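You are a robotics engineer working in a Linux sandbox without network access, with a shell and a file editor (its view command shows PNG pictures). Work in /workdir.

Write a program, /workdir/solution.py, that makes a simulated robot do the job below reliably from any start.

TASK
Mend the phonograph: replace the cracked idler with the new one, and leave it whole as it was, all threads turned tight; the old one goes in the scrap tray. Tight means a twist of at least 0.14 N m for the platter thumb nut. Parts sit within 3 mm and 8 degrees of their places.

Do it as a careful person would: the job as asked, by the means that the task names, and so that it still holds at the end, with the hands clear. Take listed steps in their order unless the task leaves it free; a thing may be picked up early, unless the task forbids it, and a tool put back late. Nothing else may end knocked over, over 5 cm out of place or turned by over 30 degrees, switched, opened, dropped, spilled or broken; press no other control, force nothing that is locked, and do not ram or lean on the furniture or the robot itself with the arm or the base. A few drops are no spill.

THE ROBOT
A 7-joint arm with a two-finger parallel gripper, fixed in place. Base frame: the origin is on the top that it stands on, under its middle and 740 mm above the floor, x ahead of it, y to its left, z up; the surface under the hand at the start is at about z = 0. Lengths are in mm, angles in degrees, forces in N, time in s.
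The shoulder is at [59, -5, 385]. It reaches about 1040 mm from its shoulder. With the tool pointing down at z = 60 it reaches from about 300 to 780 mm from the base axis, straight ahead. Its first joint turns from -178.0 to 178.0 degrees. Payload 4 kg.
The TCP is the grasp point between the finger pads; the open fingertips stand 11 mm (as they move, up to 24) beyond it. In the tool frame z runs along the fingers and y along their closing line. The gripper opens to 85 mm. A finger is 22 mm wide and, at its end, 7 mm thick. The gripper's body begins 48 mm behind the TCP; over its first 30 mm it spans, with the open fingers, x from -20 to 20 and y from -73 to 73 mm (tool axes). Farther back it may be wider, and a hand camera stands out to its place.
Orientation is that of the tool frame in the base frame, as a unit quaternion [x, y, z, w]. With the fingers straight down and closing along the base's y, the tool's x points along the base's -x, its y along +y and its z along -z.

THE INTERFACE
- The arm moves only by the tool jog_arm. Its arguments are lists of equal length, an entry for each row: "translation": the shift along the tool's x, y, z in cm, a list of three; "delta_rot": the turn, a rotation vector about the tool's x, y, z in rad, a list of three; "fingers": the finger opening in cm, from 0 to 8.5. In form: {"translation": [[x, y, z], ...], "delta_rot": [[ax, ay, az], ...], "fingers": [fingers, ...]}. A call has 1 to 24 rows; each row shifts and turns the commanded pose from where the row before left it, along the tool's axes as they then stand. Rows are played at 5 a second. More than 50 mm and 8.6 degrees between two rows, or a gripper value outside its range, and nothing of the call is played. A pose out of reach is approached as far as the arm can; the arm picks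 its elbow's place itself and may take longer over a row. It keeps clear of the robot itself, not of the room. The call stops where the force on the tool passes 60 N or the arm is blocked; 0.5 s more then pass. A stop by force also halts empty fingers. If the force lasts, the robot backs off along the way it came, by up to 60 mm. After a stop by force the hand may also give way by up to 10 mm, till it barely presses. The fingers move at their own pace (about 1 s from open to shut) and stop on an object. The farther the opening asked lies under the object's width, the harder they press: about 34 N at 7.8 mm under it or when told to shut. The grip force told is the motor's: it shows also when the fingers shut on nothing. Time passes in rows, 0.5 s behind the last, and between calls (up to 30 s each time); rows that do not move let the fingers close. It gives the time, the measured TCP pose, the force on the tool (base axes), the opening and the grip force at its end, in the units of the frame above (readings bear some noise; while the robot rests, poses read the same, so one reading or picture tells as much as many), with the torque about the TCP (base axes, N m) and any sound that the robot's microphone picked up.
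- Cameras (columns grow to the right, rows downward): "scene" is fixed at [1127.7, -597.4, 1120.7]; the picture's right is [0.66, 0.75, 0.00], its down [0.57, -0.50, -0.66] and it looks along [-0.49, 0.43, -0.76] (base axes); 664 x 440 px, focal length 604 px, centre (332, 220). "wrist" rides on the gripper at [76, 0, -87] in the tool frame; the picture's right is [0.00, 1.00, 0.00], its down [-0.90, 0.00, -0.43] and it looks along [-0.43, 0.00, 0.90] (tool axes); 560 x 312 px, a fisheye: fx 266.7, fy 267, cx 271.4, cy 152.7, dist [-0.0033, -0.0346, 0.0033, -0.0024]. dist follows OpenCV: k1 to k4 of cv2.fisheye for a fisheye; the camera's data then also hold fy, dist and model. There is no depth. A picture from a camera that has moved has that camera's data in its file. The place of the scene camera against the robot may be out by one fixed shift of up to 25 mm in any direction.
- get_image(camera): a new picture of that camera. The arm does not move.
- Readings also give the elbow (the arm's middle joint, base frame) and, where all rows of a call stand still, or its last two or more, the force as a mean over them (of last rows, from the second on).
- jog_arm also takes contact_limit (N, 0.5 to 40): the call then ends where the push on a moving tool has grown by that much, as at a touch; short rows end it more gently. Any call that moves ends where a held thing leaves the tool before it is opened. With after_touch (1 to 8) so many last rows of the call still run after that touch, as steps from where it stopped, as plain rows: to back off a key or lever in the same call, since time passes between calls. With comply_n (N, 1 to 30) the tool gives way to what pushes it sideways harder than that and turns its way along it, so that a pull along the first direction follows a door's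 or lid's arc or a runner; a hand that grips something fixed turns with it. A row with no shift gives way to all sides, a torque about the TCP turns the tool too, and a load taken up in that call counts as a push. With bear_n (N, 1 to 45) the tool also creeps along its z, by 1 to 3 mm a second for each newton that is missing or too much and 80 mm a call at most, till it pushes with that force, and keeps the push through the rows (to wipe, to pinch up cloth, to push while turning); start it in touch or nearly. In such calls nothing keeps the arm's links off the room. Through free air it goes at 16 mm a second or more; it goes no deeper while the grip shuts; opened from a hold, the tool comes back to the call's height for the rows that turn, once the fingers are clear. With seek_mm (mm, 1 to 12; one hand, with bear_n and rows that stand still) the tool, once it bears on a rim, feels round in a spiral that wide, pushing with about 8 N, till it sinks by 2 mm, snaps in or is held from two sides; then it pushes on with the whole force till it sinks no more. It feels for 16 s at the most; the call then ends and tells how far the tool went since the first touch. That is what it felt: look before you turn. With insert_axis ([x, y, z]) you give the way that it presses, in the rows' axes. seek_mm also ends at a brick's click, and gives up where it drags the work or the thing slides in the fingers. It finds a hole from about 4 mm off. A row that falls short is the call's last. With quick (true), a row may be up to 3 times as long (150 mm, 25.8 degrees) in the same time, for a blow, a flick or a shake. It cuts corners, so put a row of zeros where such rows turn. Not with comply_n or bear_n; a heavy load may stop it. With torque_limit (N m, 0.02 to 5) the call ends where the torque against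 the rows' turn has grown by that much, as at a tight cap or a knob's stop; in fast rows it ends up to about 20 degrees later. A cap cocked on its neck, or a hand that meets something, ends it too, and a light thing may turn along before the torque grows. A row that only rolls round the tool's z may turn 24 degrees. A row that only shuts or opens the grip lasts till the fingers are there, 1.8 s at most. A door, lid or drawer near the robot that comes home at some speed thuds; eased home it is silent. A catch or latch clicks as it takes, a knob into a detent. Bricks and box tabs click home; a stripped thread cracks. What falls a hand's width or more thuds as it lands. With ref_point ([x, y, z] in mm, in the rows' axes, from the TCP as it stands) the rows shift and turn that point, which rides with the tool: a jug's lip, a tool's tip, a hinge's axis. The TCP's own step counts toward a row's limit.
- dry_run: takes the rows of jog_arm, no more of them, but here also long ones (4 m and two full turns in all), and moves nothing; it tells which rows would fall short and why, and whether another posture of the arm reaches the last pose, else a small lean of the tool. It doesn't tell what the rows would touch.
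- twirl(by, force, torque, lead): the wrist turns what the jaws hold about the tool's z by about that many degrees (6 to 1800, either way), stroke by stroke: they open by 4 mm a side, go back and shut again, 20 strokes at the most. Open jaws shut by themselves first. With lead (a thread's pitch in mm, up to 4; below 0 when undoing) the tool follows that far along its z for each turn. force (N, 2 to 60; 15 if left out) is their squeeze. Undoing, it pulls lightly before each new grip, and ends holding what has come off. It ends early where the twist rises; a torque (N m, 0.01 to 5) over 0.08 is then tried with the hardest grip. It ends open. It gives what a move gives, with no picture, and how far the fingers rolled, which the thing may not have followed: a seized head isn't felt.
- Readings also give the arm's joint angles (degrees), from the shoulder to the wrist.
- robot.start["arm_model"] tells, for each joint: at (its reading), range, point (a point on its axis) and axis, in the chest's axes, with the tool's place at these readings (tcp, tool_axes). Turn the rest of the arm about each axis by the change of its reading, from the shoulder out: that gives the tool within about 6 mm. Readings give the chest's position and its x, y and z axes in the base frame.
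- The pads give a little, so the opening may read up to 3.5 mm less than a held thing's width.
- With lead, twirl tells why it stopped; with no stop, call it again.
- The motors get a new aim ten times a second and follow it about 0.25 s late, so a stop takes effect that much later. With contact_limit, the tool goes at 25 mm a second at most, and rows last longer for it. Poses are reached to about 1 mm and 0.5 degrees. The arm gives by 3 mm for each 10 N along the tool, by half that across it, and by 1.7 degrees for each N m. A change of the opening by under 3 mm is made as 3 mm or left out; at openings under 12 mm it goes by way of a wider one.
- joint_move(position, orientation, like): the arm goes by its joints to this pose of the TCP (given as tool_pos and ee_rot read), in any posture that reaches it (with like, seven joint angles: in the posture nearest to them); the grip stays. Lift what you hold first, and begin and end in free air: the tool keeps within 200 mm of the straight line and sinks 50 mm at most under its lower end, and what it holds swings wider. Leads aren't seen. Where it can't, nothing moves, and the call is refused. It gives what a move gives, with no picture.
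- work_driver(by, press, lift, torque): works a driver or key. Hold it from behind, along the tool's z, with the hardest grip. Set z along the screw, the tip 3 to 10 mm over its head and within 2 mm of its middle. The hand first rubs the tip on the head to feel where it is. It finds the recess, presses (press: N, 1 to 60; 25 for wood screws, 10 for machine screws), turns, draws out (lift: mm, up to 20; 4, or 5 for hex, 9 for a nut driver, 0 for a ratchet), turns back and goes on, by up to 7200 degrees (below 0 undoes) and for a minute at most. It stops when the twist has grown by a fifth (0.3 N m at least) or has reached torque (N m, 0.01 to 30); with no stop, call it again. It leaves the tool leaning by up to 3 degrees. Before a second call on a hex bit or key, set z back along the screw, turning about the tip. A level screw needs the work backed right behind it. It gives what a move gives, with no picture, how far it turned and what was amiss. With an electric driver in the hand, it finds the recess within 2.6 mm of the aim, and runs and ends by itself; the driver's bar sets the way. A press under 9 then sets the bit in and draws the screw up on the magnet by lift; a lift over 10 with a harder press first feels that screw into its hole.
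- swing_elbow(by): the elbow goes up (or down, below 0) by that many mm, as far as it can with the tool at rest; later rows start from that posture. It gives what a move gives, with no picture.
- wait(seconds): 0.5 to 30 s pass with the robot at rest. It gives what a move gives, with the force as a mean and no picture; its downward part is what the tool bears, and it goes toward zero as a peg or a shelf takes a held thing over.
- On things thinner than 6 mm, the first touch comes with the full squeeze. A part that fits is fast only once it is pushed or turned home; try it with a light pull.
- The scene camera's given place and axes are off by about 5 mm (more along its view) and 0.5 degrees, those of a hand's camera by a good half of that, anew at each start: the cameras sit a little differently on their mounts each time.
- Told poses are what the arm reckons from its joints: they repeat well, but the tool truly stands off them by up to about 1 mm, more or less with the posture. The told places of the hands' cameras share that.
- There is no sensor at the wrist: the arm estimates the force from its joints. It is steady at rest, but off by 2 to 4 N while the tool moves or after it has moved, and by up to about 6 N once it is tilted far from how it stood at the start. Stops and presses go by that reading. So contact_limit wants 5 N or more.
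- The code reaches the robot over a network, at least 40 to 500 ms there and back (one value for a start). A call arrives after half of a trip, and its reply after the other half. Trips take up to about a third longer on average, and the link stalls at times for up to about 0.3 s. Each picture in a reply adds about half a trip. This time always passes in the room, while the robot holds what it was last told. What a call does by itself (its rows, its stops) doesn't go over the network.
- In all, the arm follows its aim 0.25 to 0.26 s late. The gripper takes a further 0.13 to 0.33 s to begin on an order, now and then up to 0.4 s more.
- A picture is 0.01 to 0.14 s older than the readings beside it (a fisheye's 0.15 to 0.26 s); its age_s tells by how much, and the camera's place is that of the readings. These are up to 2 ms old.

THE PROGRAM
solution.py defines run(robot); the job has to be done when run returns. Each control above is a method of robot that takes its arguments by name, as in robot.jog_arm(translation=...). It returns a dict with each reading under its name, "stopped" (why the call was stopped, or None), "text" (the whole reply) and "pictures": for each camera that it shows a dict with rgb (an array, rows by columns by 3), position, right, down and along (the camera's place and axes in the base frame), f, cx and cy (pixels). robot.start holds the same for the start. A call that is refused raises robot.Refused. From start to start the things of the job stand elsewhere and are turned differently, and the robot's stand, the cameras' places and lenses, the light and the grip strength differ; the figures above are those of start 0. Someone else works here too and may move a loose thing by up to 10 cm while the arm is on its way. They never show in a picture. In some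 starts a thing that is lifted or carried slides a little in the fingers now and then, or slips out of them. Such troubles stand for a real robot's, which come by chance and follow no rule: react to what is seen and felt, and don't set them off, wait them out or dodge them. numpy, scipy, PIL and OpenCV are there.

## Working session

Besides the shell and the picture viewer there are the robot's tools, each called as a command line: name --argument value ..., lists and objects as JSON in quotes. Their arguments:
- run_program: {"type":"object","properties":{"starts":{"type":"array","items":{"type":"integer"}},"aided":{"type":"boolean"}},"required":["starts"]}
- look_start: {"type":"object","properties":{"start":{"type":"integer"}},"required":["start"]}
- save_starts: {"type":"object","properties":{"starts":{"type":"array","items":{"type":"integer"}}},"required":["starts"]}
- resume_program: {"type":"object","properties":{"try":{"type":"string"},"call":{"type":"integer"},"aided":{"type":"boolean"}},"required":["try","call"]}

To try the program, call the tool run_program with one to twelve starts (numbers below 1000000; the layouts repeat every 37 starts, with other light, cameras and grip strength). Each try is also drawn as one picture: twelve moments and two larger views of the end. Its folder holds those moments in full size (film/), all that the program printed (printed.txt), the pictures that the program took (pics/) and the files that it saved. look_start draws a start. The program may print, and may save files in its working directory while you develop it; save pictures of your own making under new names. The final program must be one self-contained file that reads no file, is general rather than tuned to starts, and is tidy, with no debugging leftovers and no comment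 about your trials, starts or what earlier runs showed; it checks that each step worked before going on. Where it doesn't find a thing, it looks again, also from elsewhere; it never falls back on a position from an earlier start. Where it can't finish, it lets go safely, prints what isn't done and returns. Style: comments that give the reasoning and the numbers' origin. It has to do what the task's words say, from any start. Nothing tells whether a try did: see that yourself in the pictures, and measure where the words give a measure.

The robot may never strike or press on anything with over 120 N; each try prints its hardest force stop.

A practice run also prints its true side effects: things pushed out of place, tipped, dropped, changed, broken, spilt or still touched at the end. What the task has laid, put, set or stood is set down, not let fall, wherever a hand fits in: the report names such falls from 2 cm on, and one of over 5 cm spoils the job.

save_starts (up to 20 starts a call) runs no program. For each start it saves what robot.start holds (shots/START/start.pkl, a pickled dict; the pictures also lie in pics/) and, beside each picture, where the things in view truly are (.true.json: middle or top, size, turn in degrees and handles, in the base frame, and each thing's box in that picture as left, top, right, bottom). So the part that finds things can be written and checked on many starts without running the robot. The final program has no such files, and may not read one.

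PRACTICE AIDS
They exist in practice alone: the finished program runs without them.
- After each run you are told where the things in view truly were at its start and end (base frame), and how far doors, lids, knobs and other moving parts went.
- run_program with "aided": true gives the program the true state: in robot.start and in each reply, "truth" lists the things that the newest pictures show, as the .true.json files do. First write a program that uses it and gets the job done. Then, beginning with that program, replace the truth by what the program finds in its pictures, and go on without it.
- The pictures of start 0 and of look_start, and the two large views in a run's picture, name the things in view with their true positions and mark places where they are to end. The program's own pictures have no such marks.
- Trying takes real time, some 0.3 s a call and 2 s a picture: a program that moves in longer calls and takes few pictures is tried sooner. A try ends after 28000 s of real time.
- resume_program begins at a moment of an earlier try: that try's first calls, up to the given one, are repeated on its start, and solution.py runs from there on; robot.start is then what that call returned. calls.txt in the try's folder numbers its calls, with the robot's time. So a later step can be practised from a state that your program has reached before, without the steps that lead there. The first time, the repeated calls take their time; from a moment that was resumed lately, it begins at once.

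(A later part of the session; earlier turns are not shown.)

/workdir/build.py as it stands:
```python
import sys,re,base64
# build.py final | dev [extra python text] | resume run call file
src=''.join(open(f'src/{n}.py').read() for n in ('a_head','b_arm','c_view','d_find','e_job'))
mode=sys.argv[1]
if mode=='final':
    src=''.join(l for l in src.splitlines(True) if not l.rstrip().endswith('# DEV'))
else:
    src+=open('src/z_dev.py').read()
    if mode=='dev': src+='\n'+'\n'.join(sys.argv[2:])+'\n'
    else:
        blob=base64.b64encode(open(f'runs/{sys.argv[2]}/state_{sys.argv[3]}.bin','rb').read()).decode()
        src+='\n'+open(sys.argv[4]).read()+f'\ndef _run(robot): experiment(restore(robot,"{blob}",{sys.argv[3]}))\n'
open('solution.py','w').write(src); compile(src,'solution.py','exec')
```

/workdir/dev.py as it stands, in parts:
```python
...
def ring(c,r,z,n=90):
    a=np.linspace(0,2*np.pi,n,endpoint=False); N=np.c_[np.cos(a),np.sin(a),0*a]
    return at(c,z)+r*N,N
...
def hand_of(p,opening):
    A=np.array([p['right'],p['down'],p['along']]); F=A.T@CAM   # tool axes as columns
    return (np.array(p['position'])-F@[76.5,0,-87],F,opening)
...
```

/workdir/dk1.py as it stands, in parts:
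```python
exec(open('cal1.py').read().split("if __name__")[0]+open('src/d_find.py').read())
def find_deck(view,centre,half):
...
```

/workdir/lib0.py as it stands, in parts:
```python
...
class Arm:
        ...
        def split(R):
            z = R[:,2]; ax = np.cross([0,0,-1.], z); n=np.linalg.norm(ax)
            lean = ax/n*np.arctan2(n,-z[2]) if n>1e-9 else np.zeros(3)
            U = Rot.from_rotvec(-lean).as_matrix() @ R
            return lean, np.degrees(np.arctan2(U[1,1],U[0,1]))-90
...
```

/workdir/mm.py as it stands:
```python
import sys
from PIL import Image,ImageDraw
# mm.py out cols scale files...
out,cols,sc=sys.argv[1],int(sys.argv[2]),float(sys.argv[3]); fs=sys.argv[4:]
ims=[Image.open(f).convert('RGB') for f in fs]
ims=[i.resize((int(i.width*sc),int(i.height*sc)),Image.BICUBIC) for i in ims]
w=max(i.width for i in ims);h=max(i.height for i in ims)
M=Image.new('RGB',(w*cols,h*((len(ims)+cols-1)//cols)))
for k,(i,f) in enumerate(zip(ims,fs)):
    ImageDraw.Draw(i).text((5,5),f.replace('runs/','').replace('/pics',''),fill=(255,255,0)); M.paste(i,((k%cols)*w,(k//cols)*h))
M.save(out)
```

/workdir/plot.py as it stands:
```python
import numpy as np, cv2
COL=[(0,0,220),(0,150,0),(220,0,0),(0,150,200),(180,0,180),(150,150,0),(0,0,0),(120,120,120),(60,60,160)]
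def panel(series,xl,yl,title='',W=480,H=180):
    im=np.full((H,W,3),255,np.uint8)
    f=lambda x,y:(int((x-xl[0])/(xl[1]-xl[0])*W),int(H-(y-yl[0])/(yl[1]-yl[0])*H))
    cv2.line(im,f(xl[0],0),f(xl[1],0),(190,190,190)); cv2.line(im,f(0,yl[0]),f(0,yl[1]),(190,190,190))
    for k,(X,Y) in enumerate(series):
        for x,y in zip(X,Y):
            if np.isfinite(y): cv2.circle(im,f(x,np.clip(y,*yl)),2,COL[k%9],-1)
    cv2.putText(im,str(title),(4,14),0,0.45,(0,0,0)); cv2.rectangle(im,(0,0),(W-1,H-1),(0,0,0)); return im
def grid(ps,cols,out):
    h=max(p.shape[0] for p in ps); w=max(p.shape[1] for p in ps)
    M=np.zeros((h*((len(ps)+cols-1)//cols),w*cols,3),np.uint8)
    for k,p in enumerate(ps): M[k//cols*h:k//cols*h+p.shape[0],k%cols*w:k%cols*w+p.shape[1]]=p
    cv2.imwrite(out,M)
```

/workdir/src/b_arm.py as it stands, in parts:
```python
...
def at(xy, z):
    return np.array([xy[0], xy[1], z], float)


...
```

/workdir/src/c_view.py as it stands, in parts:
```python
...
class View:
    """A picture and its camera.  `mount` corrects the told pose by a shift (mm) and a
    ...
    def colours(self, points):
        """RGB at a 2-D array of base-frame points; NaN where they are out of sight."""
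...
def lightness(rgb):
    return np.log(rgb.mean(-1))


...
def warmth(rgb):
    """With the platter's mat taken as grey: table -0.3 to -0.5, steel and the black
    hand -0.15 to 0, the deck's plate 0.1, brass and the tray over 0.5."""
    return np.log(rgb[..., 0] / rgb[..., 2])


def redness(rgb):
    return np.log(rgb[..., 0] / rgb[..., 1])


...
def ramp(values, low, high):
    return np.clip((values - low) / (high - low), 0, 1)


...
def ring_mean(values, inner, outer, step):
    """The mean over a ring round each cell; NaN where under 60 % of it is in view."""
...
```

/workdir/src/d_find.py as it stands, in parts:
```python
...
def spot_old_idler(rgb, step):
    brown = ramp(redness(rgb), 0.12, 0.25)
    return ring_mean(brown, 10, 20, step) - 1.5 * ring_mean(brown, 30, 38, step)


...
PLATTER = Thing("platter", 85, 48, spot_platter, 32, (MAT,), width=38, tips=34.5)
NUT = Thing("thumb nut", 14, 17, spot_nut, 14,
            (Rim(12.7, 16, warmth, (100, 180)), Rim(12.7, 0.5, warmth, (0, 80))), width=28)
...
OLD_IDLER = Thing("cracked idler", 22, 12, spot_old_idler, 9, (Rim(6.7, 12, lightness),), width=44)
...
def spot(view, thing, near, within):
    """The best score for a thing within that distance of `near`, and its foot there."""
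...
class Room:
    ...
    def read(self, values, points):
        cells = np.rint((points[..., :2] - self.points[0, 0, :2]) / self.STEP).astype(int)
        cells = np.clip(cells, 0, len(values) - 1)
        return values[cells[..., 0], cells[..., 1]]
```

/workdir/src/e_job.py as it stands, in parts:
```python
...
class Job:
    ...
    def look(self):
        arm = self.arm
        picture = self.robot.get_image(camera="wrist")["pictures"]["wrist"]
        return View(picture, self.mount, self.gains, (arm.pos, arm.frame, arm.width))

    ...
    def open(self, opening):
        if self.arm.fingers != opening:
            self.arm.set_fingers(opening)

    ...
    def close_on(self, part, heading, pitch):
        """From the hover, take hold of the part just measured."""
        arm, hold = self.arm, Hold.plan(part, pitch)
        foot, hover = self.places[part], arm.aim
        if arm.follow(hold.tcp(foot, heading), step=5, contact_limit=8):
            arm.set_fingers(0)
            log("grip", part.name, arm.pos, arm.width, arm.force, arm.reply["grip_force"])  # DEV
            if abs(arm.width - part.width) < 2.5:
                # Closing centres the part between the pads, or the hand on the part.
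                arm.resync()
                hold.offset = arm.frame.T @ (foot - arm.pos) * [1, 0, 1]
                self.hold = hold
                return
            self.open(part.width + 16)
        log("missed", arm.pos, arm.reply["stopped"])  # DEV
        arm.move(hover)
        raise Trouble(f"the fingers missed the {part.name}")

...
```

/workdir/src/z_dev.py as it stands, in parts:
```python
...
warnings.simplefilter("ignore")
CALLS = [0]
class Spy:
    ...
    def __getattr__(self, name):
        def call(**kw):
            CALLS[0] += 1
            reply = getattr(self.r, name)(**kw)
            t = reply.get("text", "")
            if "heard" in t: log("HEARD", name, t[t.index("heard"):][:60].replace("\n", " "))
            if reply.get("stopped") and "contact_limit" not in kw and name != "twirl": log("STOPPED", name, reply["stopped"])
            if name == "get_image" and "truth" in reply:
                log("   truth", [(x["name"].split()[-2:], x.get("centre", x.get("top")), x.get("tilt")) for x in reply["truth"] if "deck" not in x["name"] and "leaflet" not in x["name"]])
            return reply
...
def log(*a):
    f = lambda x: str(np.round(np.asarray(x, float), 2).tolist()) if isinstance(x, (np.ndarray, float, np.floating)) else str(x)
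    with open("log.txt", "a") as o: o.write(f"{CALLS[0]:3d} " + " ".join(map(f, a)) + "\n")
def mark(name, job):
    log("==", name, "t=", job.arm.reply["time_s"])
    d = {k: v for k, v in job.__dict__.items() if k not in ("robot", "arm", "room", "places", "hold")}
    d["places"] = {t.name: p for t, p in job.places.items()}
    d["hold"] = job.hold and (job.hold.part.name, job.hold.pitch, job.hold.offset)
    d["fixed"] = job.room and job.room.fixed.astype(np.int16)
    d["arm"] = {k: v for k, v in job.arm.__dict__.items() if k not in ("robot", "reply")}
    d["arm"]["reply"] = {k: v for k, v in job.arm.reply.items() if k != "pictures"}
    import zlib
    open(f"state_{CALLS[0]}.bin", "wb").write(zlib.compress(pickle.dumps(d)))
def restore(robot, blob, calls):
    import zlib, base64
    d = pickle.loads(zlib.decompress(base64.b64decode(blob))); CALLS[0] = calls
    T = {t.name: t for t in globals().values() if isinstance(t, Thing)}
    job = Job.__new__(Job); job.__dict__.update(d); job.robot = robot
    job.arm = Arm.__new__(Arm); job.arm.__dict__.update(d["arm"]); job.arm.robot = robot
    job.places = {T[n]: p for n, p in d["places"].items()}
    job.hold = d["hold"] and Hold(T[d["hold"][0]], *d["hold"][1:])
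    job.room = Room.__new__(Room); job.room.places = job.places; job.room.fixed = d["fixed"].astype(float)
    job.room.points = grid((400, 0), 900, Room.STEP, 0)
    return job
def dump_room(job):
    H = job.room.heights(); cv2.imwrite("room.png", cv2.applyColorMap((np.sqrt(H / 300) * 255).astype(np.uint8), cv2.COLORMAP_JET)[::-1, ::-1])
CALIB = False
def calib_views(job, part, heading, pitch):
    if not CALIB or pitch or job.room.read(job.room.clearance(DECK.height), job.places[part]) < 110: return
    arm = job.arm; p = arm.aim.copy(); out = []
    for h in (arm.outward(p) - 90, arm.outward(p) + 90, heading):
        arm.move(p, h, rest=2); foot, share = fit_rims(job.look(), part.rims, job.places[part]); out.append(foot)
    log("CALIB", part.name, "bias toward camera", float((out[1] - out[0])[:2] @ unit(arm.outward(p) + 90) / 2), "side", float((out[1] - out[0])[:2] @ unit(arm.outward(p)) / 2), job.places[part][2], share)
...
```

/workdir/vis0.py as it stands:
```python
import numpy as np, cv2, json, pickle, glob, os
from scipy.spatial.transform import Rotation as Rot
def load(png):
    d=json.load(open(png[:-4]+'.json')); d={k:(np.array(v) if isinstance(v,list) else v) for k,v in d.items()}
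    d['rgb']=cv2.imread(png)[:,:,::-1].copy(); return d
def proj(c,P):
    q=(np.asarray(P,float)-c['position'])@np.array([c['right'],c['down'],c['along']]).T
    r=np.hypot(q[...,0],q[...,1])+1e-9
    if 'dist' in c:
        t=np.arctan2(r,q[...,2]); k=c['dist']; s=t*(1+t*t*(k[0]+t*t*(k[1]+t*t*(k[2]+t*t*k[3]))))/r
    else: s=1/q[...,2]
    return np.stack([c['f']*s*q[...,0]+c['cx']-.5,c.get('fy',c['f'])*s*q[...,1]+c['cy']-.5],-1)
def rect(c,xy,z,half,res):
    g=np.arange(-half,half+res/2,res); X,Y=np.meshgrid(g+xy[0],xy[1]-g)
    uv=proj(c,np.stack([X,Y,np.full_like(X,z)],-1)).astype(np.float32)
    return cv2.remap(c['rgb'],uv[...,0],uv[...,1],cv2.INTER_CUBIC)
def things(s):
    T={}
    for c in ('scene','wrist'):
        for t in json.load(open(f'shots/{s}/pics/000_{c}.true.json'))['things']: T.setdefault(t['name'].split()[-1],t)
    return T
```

View /workdir/v/a.png

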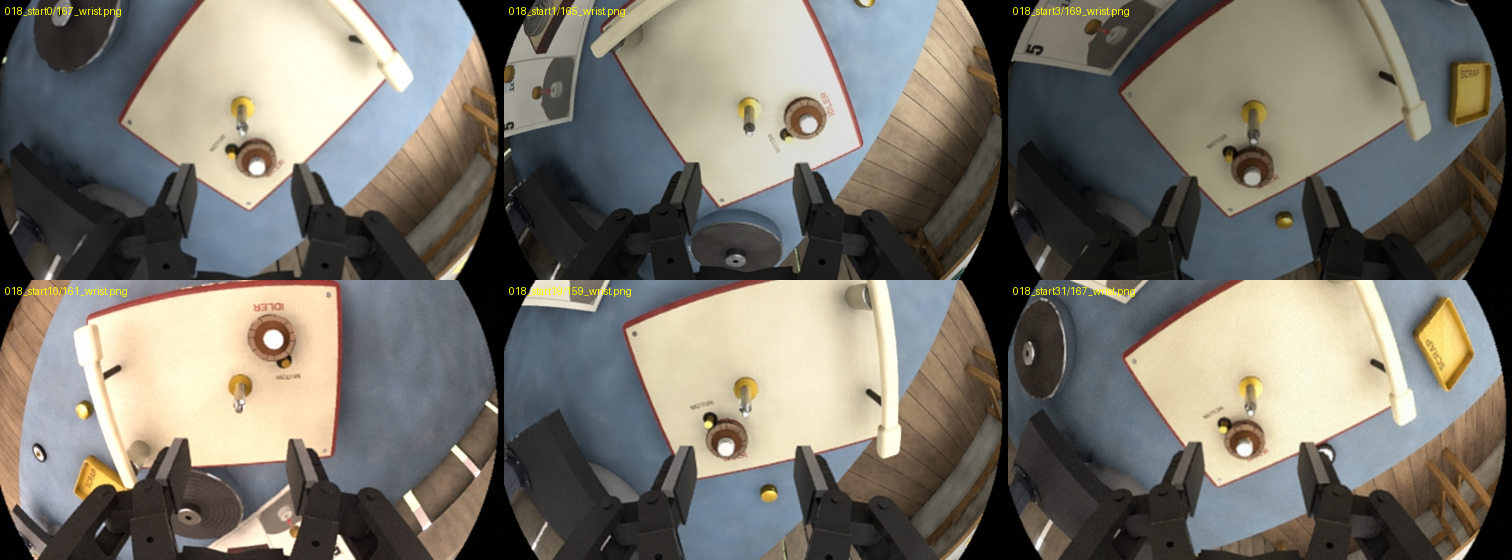

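```bash
cd /workdir && for s in 1 10 31; do echo "-- $s"; grep -B1 -E "carried" runs/018_start$s/log.txt | cut -c1-420; done
cat > t3.py <<'EOF'
from dev import *
import re
D={0:([-0.65, 0.39, -0.61],[-0.11, -0.33, -0.16],[0.94, 1.01, 1.06],(320,-91)),1:([-1.83, 0.1, -4.29],[-0.07, -0.69, 1.66],[0.96, 1.0, 1.04],(502,135)),3:([0.86, -4.42, 12.75],[-0.1, 0.27, 0.06],[0.93, 0.99, 1.09],(345,-25)),10:([2.99, 2.98, -0.27],[-0.04, -0.09, 0.6],[0.87, 1.03, 1.14],(791,-18)),19:([0.32, 0.78, 4.08],[-0.47, -0.51, 0.48],[0.94, 1.0, 1.06],(321,115)),31:([-0.59, 1.32, -0.58],[-0.16, -0.37, 0.93],[0.9, 1.01, 1.11],(340,20))}
for s,(m,r,g,c) in D.items():
    f=sorted(glob.glob(f'runs/018_start{s}/pics/*wrist.png'))[-1]; p=load(f)
    v=View(p,np.r_[m,np.radians(r)],np.array(g),hand_of(p,54))
    out=[]
    for rr in (4,10,13,16,19,22,26,30,35):
        P,_=ring(c,rr,73); C=v.colours(P[None])
        out.append('%d:%.2f/%.2f/%.1f'%(rr,np.nanmedian(redness(C)),np.nanmedian(warmth(C)),np.nanmedian(lightness(C))))
    print(s,*out)
EOF
python t3.py
```

```text
-- 1
 99    truth [(['new', 'idler'], [618.0, 330.0, 6.0], 0), (['phonograph', 'platter'], [452.0, 164.0, 87.0], 0), (['thumb', 'nut'], [634.0, 235.0, 24.0], 1), (['scrap', 'tray'], [565.0, 570.0, 4.0], None), (['scrap', 'tray'], [565.0, 570.0, 11.0], 0)]
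 99 carried [634.3, 234.78, 19.4] 27.5
--
119    truth [(['new', 'idler'], [618.0, 330.0, 6.0], 0), (['phonograph', 'platter'], [325.0, -85.0, 44.0], 0), (['thumb', 'nut'], [635.0, 236.0, 9.0], 0), (['scrap', 'tray'], [565.0, 570.0, 4.0], None)]
119 carried [324.31, -85.14, 19.5] 37.5
-- 10
 99    truth [(['new', 'idler'], [341.0, 183.0, 6.0], 0), (['phonograph', 'platter'], [734.0, -31.0, 87.0], 0), (['thumb', 'nut'], [535.0, 114.0, 26.0], 1), (['scrap', 'tray'], [403.0, 21.0, 4.0], None), (['scrap', 'tray'], [403.0, 21.0, 11.0], 0)]
 99 carried [534.99, 114.88, 20.2] 27.4
--
120    truth [(['new', 'idler'], [341.0, 183.0, 6.0], 0), (['phonograph', 'platter'], [520.0, -115.0, 43.0], 0), (['thumb', 'nut'], [536.0, 114.0, 9.0], 0), (['scrap', 'tray'], [403.0, 21.0, 4.0], None), (['scrap', 'tray'], [403.0, 21.0, 11.0], 0)]
120 carried [521.2, -115.47, 19.21] 37.7
-- 31
 99    truth [(['new', 'idler'], [396.0, -97.0, 6.0], 0), (['phonograph', 'platter'], [377.0, 65.0, 87.0], 0), (['thumb', 'nut'], [625.0, 115.0, 27.0], 0), (['scrap', 'tray'], [663.0, -44.0, 4.0], None), (['scrap', 'tray'], [663.0, -44.0, 11.0], 0)]
 99 carried [623.59, 116.04, 18.6] 27.5
--
120    truth [(['new', 'idler'], [396.0, -97.0, 6.0], 0), (['phonograph', 'platter'], [130.0, 307.0, 40.0], 11), (['thumb', 'nut'], [626.0, 116.0, 9.0], 0), (['scrap', 'tray'], [663.0, -44.0, 4.0], None)]
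120 carried [130.47, 309.46, 19.2] 37.2
0 4:-0.05/-0.06/5.4 10:0.32/0.66/4.5 13:0.34/0.71/4.4 16:0.22/0.45/4.6 19:0.13/0.30/4.9 22:0.08/0.19/5.1 26:-0.01/0.10/5.3 30:-0.02/0.09/5.4 35:-0.02/0.08/5.4
1 4:-0.04/-0.07/5.4 10:0.27/0.55/4.6 13:0.33/0.70/4.5 16:0.23/0.49/4.6 19:0.12/0.29/4.9 22:0.05/0.17/5.1 26:-0.02/0.06/5.3 30:-0.02/0.03/5.4 35:-0.04/-0.05/5.4
3 4:-0.05/-0.05/4.8 10:0.37/0.81/3.9 13:0.38/0.84/3.9 16:0.24/0.50/4.0 19:0.15/0.33/4.4 22:0.08/0.19/4.7 26:-0.01/0.09/4.9 30:-0.01/0.08/4.9 35:-0.02/0.08/5.0
10 4:-0.17/-0.27/5.6 10:0.35/0.73/4.5 13:0.36/0.77/4.4 16:0.27/0.52/4.6 19:0.13/0.29/4.9 22:0.02/0.14/5.1 26:-0.02/0.08/5.2 30:-0.02/0.08/5.3 35:-0.03/0.07/5.4
19 4:-0.02/-0.01/5.1 10:0.36/0.76/4.3 13:0.37/0.79/4.3 16:0.19/0.39/4.6 19:0.14/0.30/4.8 22:0.10/0.26/4.9 26:0.00/0.11/5.3 30:-0.00/0.10/5.3 35:-0.01/0.09/5.3
31 4:-0.07/-0.09/5.2 10:0.34/0.77/4.4 13:0.35/0.77/4.3 16:0.21/0.48/4.5 19:0.12/0.30/4.9 22:0.06/0.18/5.1 26:-0.03/0.07/5.3 30:-0.04/0.05/5.4 35:-0.06/0.02/5.4
```

```bash
cd /workdir && for s in 0 1 31; do ls runs/018_start$s/pics | grep wrist.png | tr '\n' ' ' | tail -c 260; echo; done; sed -n 95,125p runs/018_start31/calls.txt | cut -c1-160
```

```text
ist.png 038_wrist.png 040_wrist.png 043_wrist.png 045_wrist.png 049_wrist.png 124_wrist.png 130_wrist.png 132_wrist.png 136_wrist.png 138_wrist.png 141_wrist.png 147_wrist.png 153_wrist.png 155_wrist.png 159_wrist.png 161_wrist.png 164_wrist.png 167_wrist.png 
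ist.png 038_wrist.png 040_wrist.png 043_wrist.png 045_wrist.png 049_wrist.png 124_wrist.png 129_wrist.png 131_wrist.png 135_wrist.png 137_wrist.png 140_wrist.png 146_wrist.png 152_wrist.png 154_wrist.png 158_wrist.png 160_wrist.png 163_wrist.png 165_wrist.png 
ist.png 038_wrist.png 040_wrist.png 043_wrist.png 045_wrist.png 049_wrist.png 124_wrist.png 129_wrist.png 131_wrist.png 135_wrist.png 137_wrist.png 140_wrist.png 147_wrist.png 153_wrist.png 155_wrist.png 159_wrist.png 161_wrist.png 164_wrist.png 167_wrist.png 
95 193.4 s jog_arm
96 195.7 s jog_arm
97 196.9 s jog_arm
98 202.1 s jog_arm
99 202.2 s get_image
100 204.9 s jog_arm
101 206.6 s jog_arm
102 207.6 s jog_arm
103 208.8 s jog_arm
104 208.9 s get_image
105 212.4 s jog_arm
106 212.5 s get_image
107 218.0 s jog_arm
108 218.8 s jog_arm
109 218.9 s get_image
110 222.3 s jog_arm
111 222.4 s get_image
112 224.0 s jog_arm
113 227.4 s jog_arm
114 227.6 s get_image
115 230.6 s jog_arm
116 232.3 s jog_arm
117 235.9 s jog_arm
118 241.5 s jog_arm
119 242.7 s jog_arm
120 242.8 s get_image
121 245.3 s jog_arm
122 246.9 s jog_arm
123 247.9 s jog_arm
124 249.1 s jog_arm
125 249.2 s get_image
```

```bash
cd /workdir && python mm.py v/a.png 3 0.95 runs/018_start0/pics/{124,147}_wrist.png runs/018_start1/pics/{124,146}_wrist.png runs/018_start31/pics/{124,147}_wrist.png
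```

```text
(no output)
```

View /workdir/v/a.png

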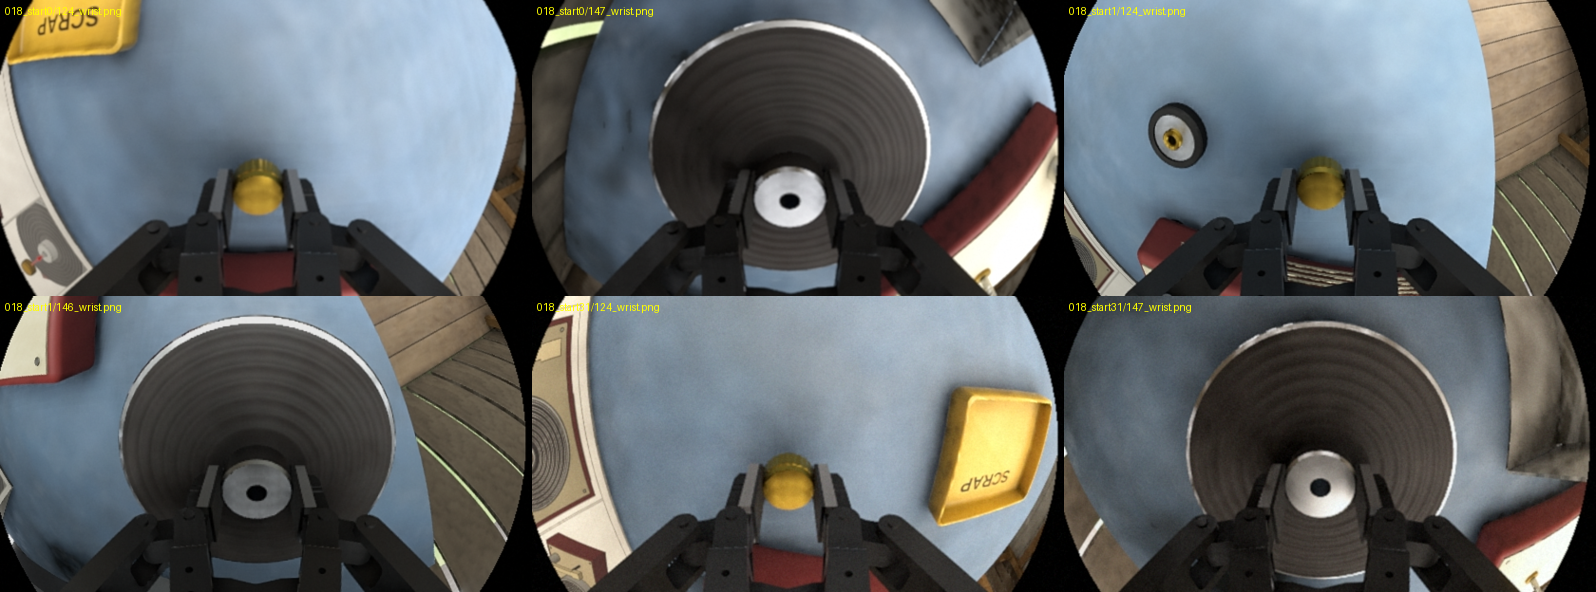

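```bash
cd /workdir && python - <<'EOF'
s=open('src/d_find.py').read()
s=s.replace('''    brown = ramp(redness(rgb), 0.12, 0.25)
    return ring_mean(brown, 10, 20, step) - 1.5 * ring_mean(brown, 30, 38, step)''','''    brown = ramp(redness(rgb), 0.06, 0.16)
    return ring_mean(brown, 10, 17, step) - ring_mean(brown, 28, 36, step)''')
open('src/d_find.py','w').write(s)
s=open('src/e_job.py').read()
s=s.replace('''                self.hold = hold
                return
''','''                self.hold = hold
                self.look(); log("gripped", part.name, foot, heading, pitch)  # DEV
                return
''')
open('src/e_job.py','w').write(s)
s=open('src/z_dev.py').read()
s=s.replace('''            if name == "get_image" and "truth" in reply:''','''            if name == "get_image":
                pic = reply["pictures"]["wrist"]; JOB = JOBS[0] if JOBS else None
                if JOB is not None and CALLS[0] > 36:
                    open(f"view_{CALLS[0]}.bin", "wb").write(pickle.dumps(dict(pic={k: (cv2.imencode(".png", np.asarray(v, np.uint8))[1].tobytes() if k == "rgb" else v) for k, v in pic.items()}, mount=JOB.mount, gains=JOB.gains, hand=(JOB.arm.pos, JOB.arm.frame, JOB.arm.width), truth=reply.get("truth"), hold=JOB.hold and (JOB.hold.part.name, JOB.hold.pitch, JOB.hold.offset), places={t.name: p for t, p in JOB.places.items()})))
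            if name == "get_image" and "truth" in reply:''')
s=s.replace("CALLS = [0]","CALLS = [0]; JOBS = []")
s=s.replace('''    log("==", name''','''    JOBS[:] = [job]
    log("==", name''')
s=s.replace("    return job\n","    JOBS[:] = [job]\n    return job\n")
s=s.replace("if not CALIB or pitch","if not CALIB or part in (NUT, PLATTER) or pitch")
open('src/z_dev.py','w').write(s)
EOF
cat >> dev.py <<'EOF'
import pickle
def view(run,call):
    d=pickle.load(open(f'runs/{run}/view_{call}.bin','rb')); p=d['pic']; p['rgb']=cv2.imdecode(np.frombuffer(p['rgb'],np.uint8),1)
    v=View(p,d['mount'],d['gains'],d['hand']); v.d=d; return v
def calls(run): return sorted(int(f.split('_')[-1][:-4]) for f in glob.glob(f'runs/{run}/view_*.bin'))
def true(v,name):
    for x in v.d['truth'] or []:
        if x['name'].endswith(name) and 'centre' in x: return np.array(x['centre']),x.get('tilt')
def bgr(v,title=''):
    im=np.ascontiguousarray(v.rgb.clip(0,255).astype(np.uint8)[:,:,::-1]); cv2.putText(im,title,(3,13),0,.45,(0,255,255)); return im
EOF
cat >> t3.py <<'EOF'
    print('   ',spot(v,OLD_IDLER,at(c,63),85))
EOF
python t3.py | grep array; python build.py dev "CALIB=True"
```

```text
    (np.float32(0.7250696), array([320., -91.,  63.]))
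    (np.float32(0.80013335), array([502., 135.,  63.]))
    (np.float32(0.7471948), array([350.5, -19.5,  63. ]))
    (np.float32(0.8599344), array([791.        , -19.83333333,  63.        ]))
    (np.float32(0.7278123), array([321.        , 113.16666667,  63.        ]))
    (np.float32(0.69422823), array([340.,  20.,  63.]))
```

run_program --starts '[0,1,3,10,19,31]' --aided true

```text
start 0: the program ran to its end; ended at 559 s after 315 calls; force stops 0; side effects: none; picture: runs/019_start0/film.png
truly, at the start (base frame, mm): phonograph deck middle [387.0, -48.0, 61.0], turned -4.0 degrees; new idler middle [731.0, -88.0, 6.0], turned 80.0 degrees; phonograph platter middle [357.0, -46.0, 87.0], turned -4.0 degrees; platter thumb nut middle [357.0, -46.0, 120.0], turned -4.0 degrees; scrap tray top [742.0, 46.0, 4.0], turned 76.0 degrees
truly, at the end (base frame, mm): phonograph deck middle [387.0, -48.0, 61.0], turned -4.0 degrees; phonograph platter middle [356.0, -46.0, 87.0], turned -3.0 degrees; platter thumb nut middle [357.0, -46.0, 120.0], turned 71.0 degrees; cracked idler middle [738.0, 47.0, 10.0], turned 121.0 degrees; scrap tray top [742.0, 46.0, 4.0], turned 76.0 degrees; scrap tray middle [742.0, 46.0, 11.0], turned 76.0 degrees; phonograph leaflet middle [688.0, 234.0, 133.0], turned 0.0 degrees
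done

start 1: the program ran to its end; ended at 666 s after 345 calls; force stops 0; side effects: none; picture: runs/019_start1/film.png
truly, at the start (base frame, mm): phonograph deck middle [449.0, 194.0, 61.0], turned 96.0 degrees; new idler middle [618.0, 330.0, 6.0], turned -86.0 degrees; phonograph platter middle [452.0, 164.0, 87.0], turned 96.0 degrees; platter thumb nut middle [452.0, 164.0, 120.0], turned 96.0 degrees; scrap tray top [565.0, 570.0, 4.0], turned 39.0 degrees; phonograph leaflet middle [257.0, 460.0, 133.0], turned 45.0 degrees
truly, at the end (base frame, mm): phonograph deck middle [449.0, 194.0, 61.0], turned 96.0 degrees; phonograph platter middle [451.0, 164.0, 87.0], turned 81.0 degrees; platter thumb nut middle [452.0, 164.0, 120.0], turned 169.0 degrees; cracked idler middle [554.0, 578.0, 10.0], turned 164.0 degrees; phonograph leaflet middle [257.0, 460.0, 133.0], turned 45.0 degrees
done

start 3: the program ran to its end; ended at 715 s after 371 calls; force stops 0; side effects: none; picture: runs/019_start3/film.png
truly, at the start (base frame, mm): phonograph deck middle [414.0, 13.0, 61.0], turned -8.0 degrees; new idler middle [867.0, -114.0, 6.0], turned -118.0 degrees; phonograph platter middle [385.0, 17.0, 87.0], turned -8.0 degrees; platter thumb nut middle [385.0, 17.0, 120.0], turned -8.0 degrees; scrap tray top [676.0, -195.0, 4.0], turned -29.0 degrees; scrap tray middle [676.0, -195.0, 11.0], turned -29.0 degrees
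truly, at the end (base frame, mm): phonograph deck middle [414.0, 13.0, 61.0], turned -8.0 degrees; phonograph platter middle [385.0, 17.0, 87.0], turned -8.0 degrees; platter thumb nut middle [385.0, 17.0, 120.0], turned 60.0 degrees; cracked idler middle [679.0, -196.0, 10.0], turned -80.0 degrees; scrap tray top [676.0, -195.0, 4.0], turned -29.0 degrees; phonograph leaflet middle [483.0, 257.0, 133.0], turned -2.0 degrees; scrap tray middle [676.0, -195.0, 11.0], turned -29.0 degrees
done

start 10: the program ran to its end; ended at 497 s after 231 calls; force stops 0; side effects: none; picture: runs/019_start10/film.png
truly, at the start (base frame, mm): phonograph deck middle [712.0, -11.0, 61.0], turned 138.0 degrees; new idler middle [341.0, 183.0, 6.0], turned -93.0 degrees; phonograph platter middle [734.0, -31.0, 87.0], turned 138.0 degrees; platter thumb nut middle [734.0, -31.0, 120.0], turned 138.0 degrees; scrap tray top [403.0, 21.0, 4.0], turned 2.0 degrees; phonograph leaflet middle [477.0, -316.0, 133.0], turned -176.0 degrees; scrap tray middle [403.0, 21.0, 11.0], turned 2.0 degrees
truly, at the end (base frame, mm): phonograph deck middle [712.0, -11.0, 61.0], turned 137.0 degrees; new idler middle [790.0, -19.0, 69.0], turned -29.0 degrees; phonograph platter middle [506.0, -130.0, 24.0], turned 133.0 degrees; idler cap middle [791.0, -19.0, 82.0], turned 154.0 degrees; platter thumb nut middle [536.0, 115.0, 9.0], turned -160.0 degrees; cracked idler middle [398.0, 37.0, 10.0], turned 33.0 degrees; scrap tray top [402.0, 23.0, 4.0], turned 3.0 degrees; phonograph leaflet middle [477.0, -316.0, 133.0], turned -176.0 degrees; scrap tray middle [402.0, 23.0, 11.0], turned 3.0 degrees
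Not done: fit_platter a move fell short: stopped in row 6: the held thing left the tool; the commanded pose is now the measured one

start 19: the program ran to its end; ended at 543 s after 289 calls; force stops 0; side effects: none; picture: runs/019_start19/film.png
truly, at the start (base frame, mm): phonograph deck middle [385.0, 160.0, 61.0], turned -2.0 degrees; new idler middle [594.0, 343.0, 6.0], turned 85.0 degrees; phonograph platter middle [355.0, 161.0, 87.0], turned -2.0 degrees; platter thumb nut middle [355.0, 161.0, 120.0], turned -2.0 degrees; scrap tray top [677.0, 471.0, 4.0], turned 37.0 degrees; phonograph leaflet middle [289.0, 521.0, 133.0], turned 40.0 degrees
truly, at the end (base frame, mm): phonograph deck middle [385.0, 160.0, 61.0], turned -2.0 degrees; phonograph platter middle [355.0, 161.0, 87.0], turned -3.0 degrees; platter thumb nut middle [355.0, 161.0, 124.0], turned -47.0 degrees; cracked idler middle [682.0, 457.0, 10.0], turned 19.0 degrees; scrap tray top [679.0, 468.0, 4.0], turned 37.0 degrees; phonograph leaflet middle [289.0, 521.0, 133.0], turned 40.0 degrees
done

start 31: the program ran to its end; ended at 377 s after 205 calls; force stops 0; side effects: none; picture: runs/019_start31/film.png
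truly, at the start (base frame, mm): phonograph deck middle [407.0, 62.0, 61.0], turned -5.0 degrees; new idler middle [396.0, -97.0, 6.0], turned -106.0 degrees; phonograph platter middle [377.0, 65.0, 87.0], turned -5.0 degrees; platter thumb nut middle [377.0, 65.0, 120.0], turned -5.0 degrees; scrap tray top [663.0, -44.0, 4.0], turned 106.0 degrees
truly, at the end (base frame, mm): phonograph deck middle [407.0, 63.0, 61.0], turned -5.0 degrees; new idler middle [339.0, 20.0, 69.0], turned 30.0 degrees; phonograph platter middle [131.0, 311.0, 24.0], turned 65.0 degrees; idler cap middle [407.0, -130.0, 6.0], turned 137.0 degrees; cracked idler middle [664.0, -37.0, 10.0], turned -68.0 degrees; scrap tray top [663.0, -44.0, 4.0], turned 106.0 degrees; scrap tray middle [663.0, -44.0, 11.0], turned 106.0 degrees
Not done: fit_cap the fingers missed the cap
```

```bash
cd /workdir; sed -n '/== remove_cap/,$p' runs/019_start0/log.txt | grep -v truth | sed 's/stopped in row.*/STOP/' | cut -c1-170
```

```text
119 == remove_cap t= 223.3
124 best cracked idler 0.84 [318.04, -89.82, 63.0]
124 stud [318.04, -89.82] (238.81407483429044, 0)
127 best idler with its cap 0.8 [322.04, -87.66, 63.0]
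127 measure idler with its cap [319.87, -91.32, 63.0] 0.88 last [318.04, -89.82, 63.0] tcp [317.9, -90.6, 157.0] [-17.0, 25.0, 3.3, 137.3, -4.3, 17.8, -97.2]
129 grip cap [320.2, -91.6, 102.2] 16.0 [1.4, -1.0, -0.8] 33.6
130 gripped cap [319.87, -91.32, 75.0] 238.81 0
131 pull [320.2, -91.6, 102.2] [1.5, -0.4, -4.0] 16.0
132 pull [320.2, -91.6, 102.2] [1.5, -0.4, -10.4] 16.0
133 HEARD jog_arm heard: pop
133 pull [320.2, -91.8, 106.4] [-0.4, 0.0, -2.1] 16.0
134 pull [319.8, -91.4, 107.8] [-0.9, 0.2, -1.9] 16.0
135 pull [319.6, -91.4, 109.1] [-0.1, 0.8, -1.9] 16.0
136 pull [319.5, -91.2, 111.2] [-0.8, 1.1, -1.5] 16.0
137 pull [319.6, -91.4, 112.3] [-1.4, 0.9, -1.7] 16.0
138 pull [319.7, -91.3, 114.4] [-1.3, -0.2, -1.4] 16.0
139 pull [319.7, -91.6, 115.5] [-0.6, 0.6, -0.9] 16.0
140 pull [319.8, -91.5, 116.4] [-0.2, 0.4, -2.2] 16.0
143 carried [294.4, -224.44, 20.0] 16.0
144 lower cap [294.87, -224.7, -0.6] [-1.2, -0.4, -1.9] 16.0 STOP
148 measure cap [294.35, -224.64, 0.0] 0.9 last [294.87, -224.7, 0.0] tcp [295.2, -224.8, 81.7] [-53.8, 42.3, -13.2, 129.7, 45.4, 12.3, 0.4]
148 == scrap_old_idler t= 263.8
151 best cracked idler 0.93 [318.37, -89.16, 63.0]
151 measure cracked idler [320.0, -91.77, 63.0] 0.73 last [319.87, -91.32, 63.0] tcp [319.9, -90.9, 141.5] [-16.5, 28.2, 3.8, 137.3, -6.5, 15.2, -94.9]
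159 CALIB cracked idler bias toward camera 0.34 side -0.0 63.0 0.71
161 grip cracked idler [320.7, -90.8, 86.3] 43.7 [-0.2, 0.9, -1.6] 33.3
162 gripped cracked idler [320.0, -91.77, 63.0] 238.81 0
166 carried [703.49, 44.38, 120.1] 43.7
167 best scrap tray 0.95 [746.0, 45.9, 0.0]
169 carried [739.08, 46.48, 29.4] 43.7
170 lower cracked idler [739.13, 46.59, 4.3] [0.3, -1.1, -1.2] 43.7 STOP
174 best scrap tray 0.84 [738.0, 45.9, 0.0]
174 == fit_new_idler t= 307.2
177 measure new idler [731.32, -88.37, 0.0] 1.0 last [727.17, -86.43, 0.0] tcp [727.5, -86.7, 78.3] [-13.5, 71.0, -17.8, 47.1, 18.6, 64.2, -37.9]
179 grip new idler [732.2, -88.5, 24.0] 43.3 [0.2, 0.3, -1.1] 33.3
180 gripped new idler [731.32, -88.37, 0.0] -37.37 0
184 carried [319.33, -90.88, 89.8] 43.3
185 == fit new idler t= 325.4
186 lower new idler [320.33, -91.18, 62.7] [-1.8, 0.2, 1.3] 43.3 STOP
190 measure new idler [319.86, -91.24, 63.0] 1.0 last [320.0, -91.77, 63.0] tcp [319.7, -91.2, 141.6] [-17.7, 28.0, 2.5, 137.9, -4.9, 14.0, -96.5]
198 CALIB new idler bias toward camera 0.77 side -0.02 63.0 1.0
198 == fit_cap t= 346.1
201 measure cap [294.34, -224.74, 0.0] 0.94 last [294.35, -224.64, 0.0] tcp [294.1, -224.5, 81.7] [-54.1, 42.4, -13.8, 129.6, 46.3, 12.9, -0.7]
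203 grip cap [294.2, -224.8, 26.9] 16.0 [0.4, -1.0, -1.1] 33.9
204 gripped cap [294.34, -224.74, 0.0] 1.23 0
207 carried [319.25, -91.19, 90.8] 16.0
208 == fit cap t= 363.3
209 lower cap [320.05, -90.89, 76.3] [1.4, 0.3, 0.4] 16.0 STOP
210 press [320.13, -91.21, 76.3] [2.0, 1.2, 2.1] False
211 press [320.05, -91.06, 76.2] [1.6, -0.4, 4.6] False
212 press [320.07, -90.99, 76.1] [2.7, 1.0, 6.9] False
213 press [320.07, -91.09, 76.1] [2.5, 0.9, 9.7] False
214 HEARD jog_arm heard: snap
214 press [320.2, -90.93, 75.2] [2.5, 1.1, 10.1] True
219 == fit_platter t= 374.4
222 measure platter [330.05, 214.24, 0.0] 0.93 last [329.81, 214.31, 0.0] tcp [330.3, 214.7, 112.1] [19.9, 40.2, -25.3, 125.0, 43.1, 23.8, -41.9]
224 grip platter [329.9, 214.0, 55.8] 37.4 [0.6, -0.6, -1.4] 33.3
225 gripped platter [330.05, 214.24, 0.0] 38.47 0
228 carried [355.75, -46.17, 127.0] 37.4
229 == fit platter t= 393.7
231 lower platter [356.95, -45.57, 62.9] [-1.2, -0.8, -5.2] 37.4 STOP
233 == fit_nut t= 402.6
236 measure deck [356.02, -45.32, 0.0] 0.98 last [356.54, -45.82, 0.0] tcp [356.9, -45.5, 191.5] [-29.7, 23.8, -26.3, 129.6, 20.3, 30.7, -21.2]
238 measure thumb nut [599.25, -60.85, 0.0] 0.94 last [599.42, -60.84, 0.0] tcp [599.5, -60.6, 80.1] [-17.9, 56.4, -19.9, 85.3, 24.5, 42.6, -18.4]
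240 grip thumb nut [599.2, -60.5, 25.6] 27.7 [-0.3, 1.0, -1.4] 33.6
241 gripped thumb nut [599.25, -60.85, 0.0] -6.42 0
244 carried [355.56, -44.88, 130.3] 27.7
245 == fit thumb nut t= 420.7
246 lower thumb nut [356.35, -45.84, 117.5] [0.6, 0.7, -0.3] 27.7 STOP
253 stroke [355.2, -46.3, 141.0] [0.2, -4.3, -1.0] 0.1 28.1 19.2 [14.6, 31.9, 31.7, 134.4, -43.5, 23.7, -95.0] 438.9
256 held twist 0.0 0.1
260 stroke [355.5, -46.2, 140.8] [-0.6, -3.0, -1.2] 0.06 27.7 19.6 [14.2, 31.9, 31.3, 134.6, -44.0, 23.3, -94.8] 452.9
263 held twist 0.04 0.06
267 stroke [356.2, -46.2, 140.0] [-0.8, -2.1, -1.7] 0.07 27.7 19.3 [12.3, 31.6, 28.8, 134.3, -41.6, 22.6, -96.8] 466.7
270 held twist 0.05 0.08
274 stroke [355.9, -46.3, 139.3] [-0.7, -3.3, -1.8] 0.21 28.1 19.6 [13.1, 31.9, 29.9, 134.3, -42.8, 23.0, -95.6] 480.6
277 held twist 0.01 0.18
281 stroke [355.7, -46.4, 138.7] [0.5, -3.3, -2.4] -0.01 27.7 19.6 [11.6, 31.6, 27.4, 134.4, -40.2, 21.6, -98.8] 494.9
284 held twist 0.0 -0.03
288 stroke [355.6, -46.4, 137.5] [-0.2, -2.3, -2.3] 0.06 28.1 19.2 [11.5, 31.8, 27.3, 134.4, -40.6, 21.5, -98.4] 508.5
291 held twist -0.08 0.05
295 stroke [356.0, -46.1, 138.3] [1.6, -1.7, -2.3] 0.17 28.1 18.6 [11.1, 31.6, 27.0, 134.4, -40.4, 21.6, -97.9] 522.4
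298 held twist 0.11 0.17
302 stroke [356.7, -45.8, 138.4] [2.3, 0.0, 0.6] 0.25 28.1 18.6 [10.7, 31.6, 26.8, 134.4, -41.2, 21.7, -97.3] 537.0
305 held twist 0.06 0.21
309 stroke [357.0, -45.5, 136.9] [0.7, -0.2, -2.1] 0.27 28.1 19.1 [11.1, 31.8, 26.8, 134.5, -41.4, 21.2, -97.1] 551.8
312 held twist 0.31 0.27
```

```bash
cd /workdir && for s in 1 3 19; do echo "-- $s"; sed -n '/== remove_cap/,$p' runs/019_start$s/log.txt | grep -E "lower|CALIB|HEARD|held twist|STOPPED|stud|missed" | sed 's/stopped in row.*/STOP/' | cut -c1-120; done
```

```text
-- 1
124 stud [501.36, 136.71] (340.9453959009238, 0)
134 HEARD jog_arm heard: pop
145 lower cap [560.65, 410.15, 0.1] [0.4, -0.5, -2.9] 15.9 STOP
156 CALIB cap bias toward camera 0.67 side -0.17 0.0 0.91
166 CALIB cracked idler bias toward camera 0.72 side 0.01 63.0 0.82
174 lower cracked idler [635.29, 425.3, 0.1] [-0.4, 0.2, 0.8] 43.5 STOP
185 CALIB cracked idler bias toward camera 0.8 side -0.03 0.0 0.93
197 lower cracked idler [556.47, 575.77, 4.21] [-0.3, -2.1, -0.6] 43.5 STOP
212 lower new idler [502.05, 135.23, 62.7] [1.6, 0.4, -0.6] 43.5 STOP
223 CALIB new idler bias toward camera 0.96 side -0.27 63.0 0.99
235 lower cap [503.17, 135.05, 76.9] [1.0, -0.9, 0.0] 15.9 STOP
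244 HEARD jog_arm heard: snap
261 lower platter [451.79, 164.12, 63.2] [0.3, -1.4, -2.2] 37.3 STOP
276 lower thumb nut [450.49, 164.33, 120.1] [0.3, -2.3, -2.2] 27.5 STOP
286 held twist -0.03 0.09
293 held twist -0.05 0.13
300 held twist -0.02 0.01
307 held twist -0.07 0.03
314 held twist -0.1 -0.2
321 held twist -0.04 0.05
328 held twist 0.15 0.19
335 held twist -0.08 0.09
342 held twist 0.18 0.28
-- 3
126 stud [342.64, -24.62] (55.00000000000002, 0)
135 HEARD jog_arm heard: pop
146 lower cap [370.92, -165.0, -0.2] [-0.2, -1.7, 2.0] 15.9 STOP
157 CALIB cap bias toward camera 0.33 side -0.23 0.0 0.88
167 CALIB cracked idler bias toward camera 0.4 side -0.18 63.0 0.97
177 lower cracked idler [679.58, -196.42, 4.2] [0.4, 0.0, 2.4] 43.6 STOP
191 lower new idler [765.22, -105.25, 0.22] [-1.0, 0.0, 2.8] 44.0 STOP
206 lower new idler [345.33, -25.24, 62.9] [-1.0, -1.7, 4.0] 43.6 STOP
217 CALIB new idler bias toward camera 0.79 side -0.0 63.0 1.0
228 lower cap [345.23, -25.16, 76.71] [-0.1, -3.8, 1.0] 15.9 STOP
233 HEARD jog_arm heard: snap
251 lower platter [385.38, 16.87, 62.7] [-1.2, -1.7, 4.0] 37.2 None
267 lower thumb nut [384.81, 17.26, 117.6] [-1.2, -1.2, 0.1] 27.6 STOP
277 held twist 0.02 -0.21
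284 held twist -0.02 -0.02
291 held twist -0.04 -0.11
298 held twist 0.13 0.08
305 held twist 0.13 -0.04
312 held twist 0.1 0.03
319 held twist -0.05 0.05
326 held twist 0.09 0.21
333 held twist 0.01 0.12
340 held twist 0.02 0.14
347 held twist -0.01 0.01
354 held twist 0.08 0.08
361 held twist -0.07 -0.01
368 held twist 0.12 0.19
-- 19
125 stud [319.02, 114.64] (61.34019174591002, 0)
136 HEARD jog_arm heard: pop
145 lower cap [335.48, 15.52, -0.5] [1.5, 1.2, 0.3] 16.0 STOP
157 CALIB cap bias toward camera 0.05 side 0.01 0.0 0.89
167 CALIB cracked idler bias toward camera -0.15 side -0.27 63.0 0.92
175 lower cracked idler [685.24, 299.92, -0.2] [-0.6, 1.2, 2.0] 43.7 STOP
191 lower cracked idler [679.44, 459.73, 3.91] [-2.5, -0.2, 1.6] 44.1 STOP
207 lower new idler [320.71, 114.3, 63.3] [-0.1, 1.5, 0.7] 43.7 STOP
218 CALIB new idler bias toward camera 0.54 side 0.01 63.0 1.0
229 lower cap [320.25, 113.79, 76.6] [-2.2, 1.1, 2.5] 16.0 STOP
236 HEARD jog_arm heard: snap
253 lower platter [355.39, 160.35, 63.51] [-0.1, -1.0, -2.6] 37.4 STOP
269 lower thumb nut [354.93, 160.47, 117.3] [-1.1, -0.1, 6.8] 27.7 None
279 held twist -0.03 0.16
286 held twist 0.21 0.27
```

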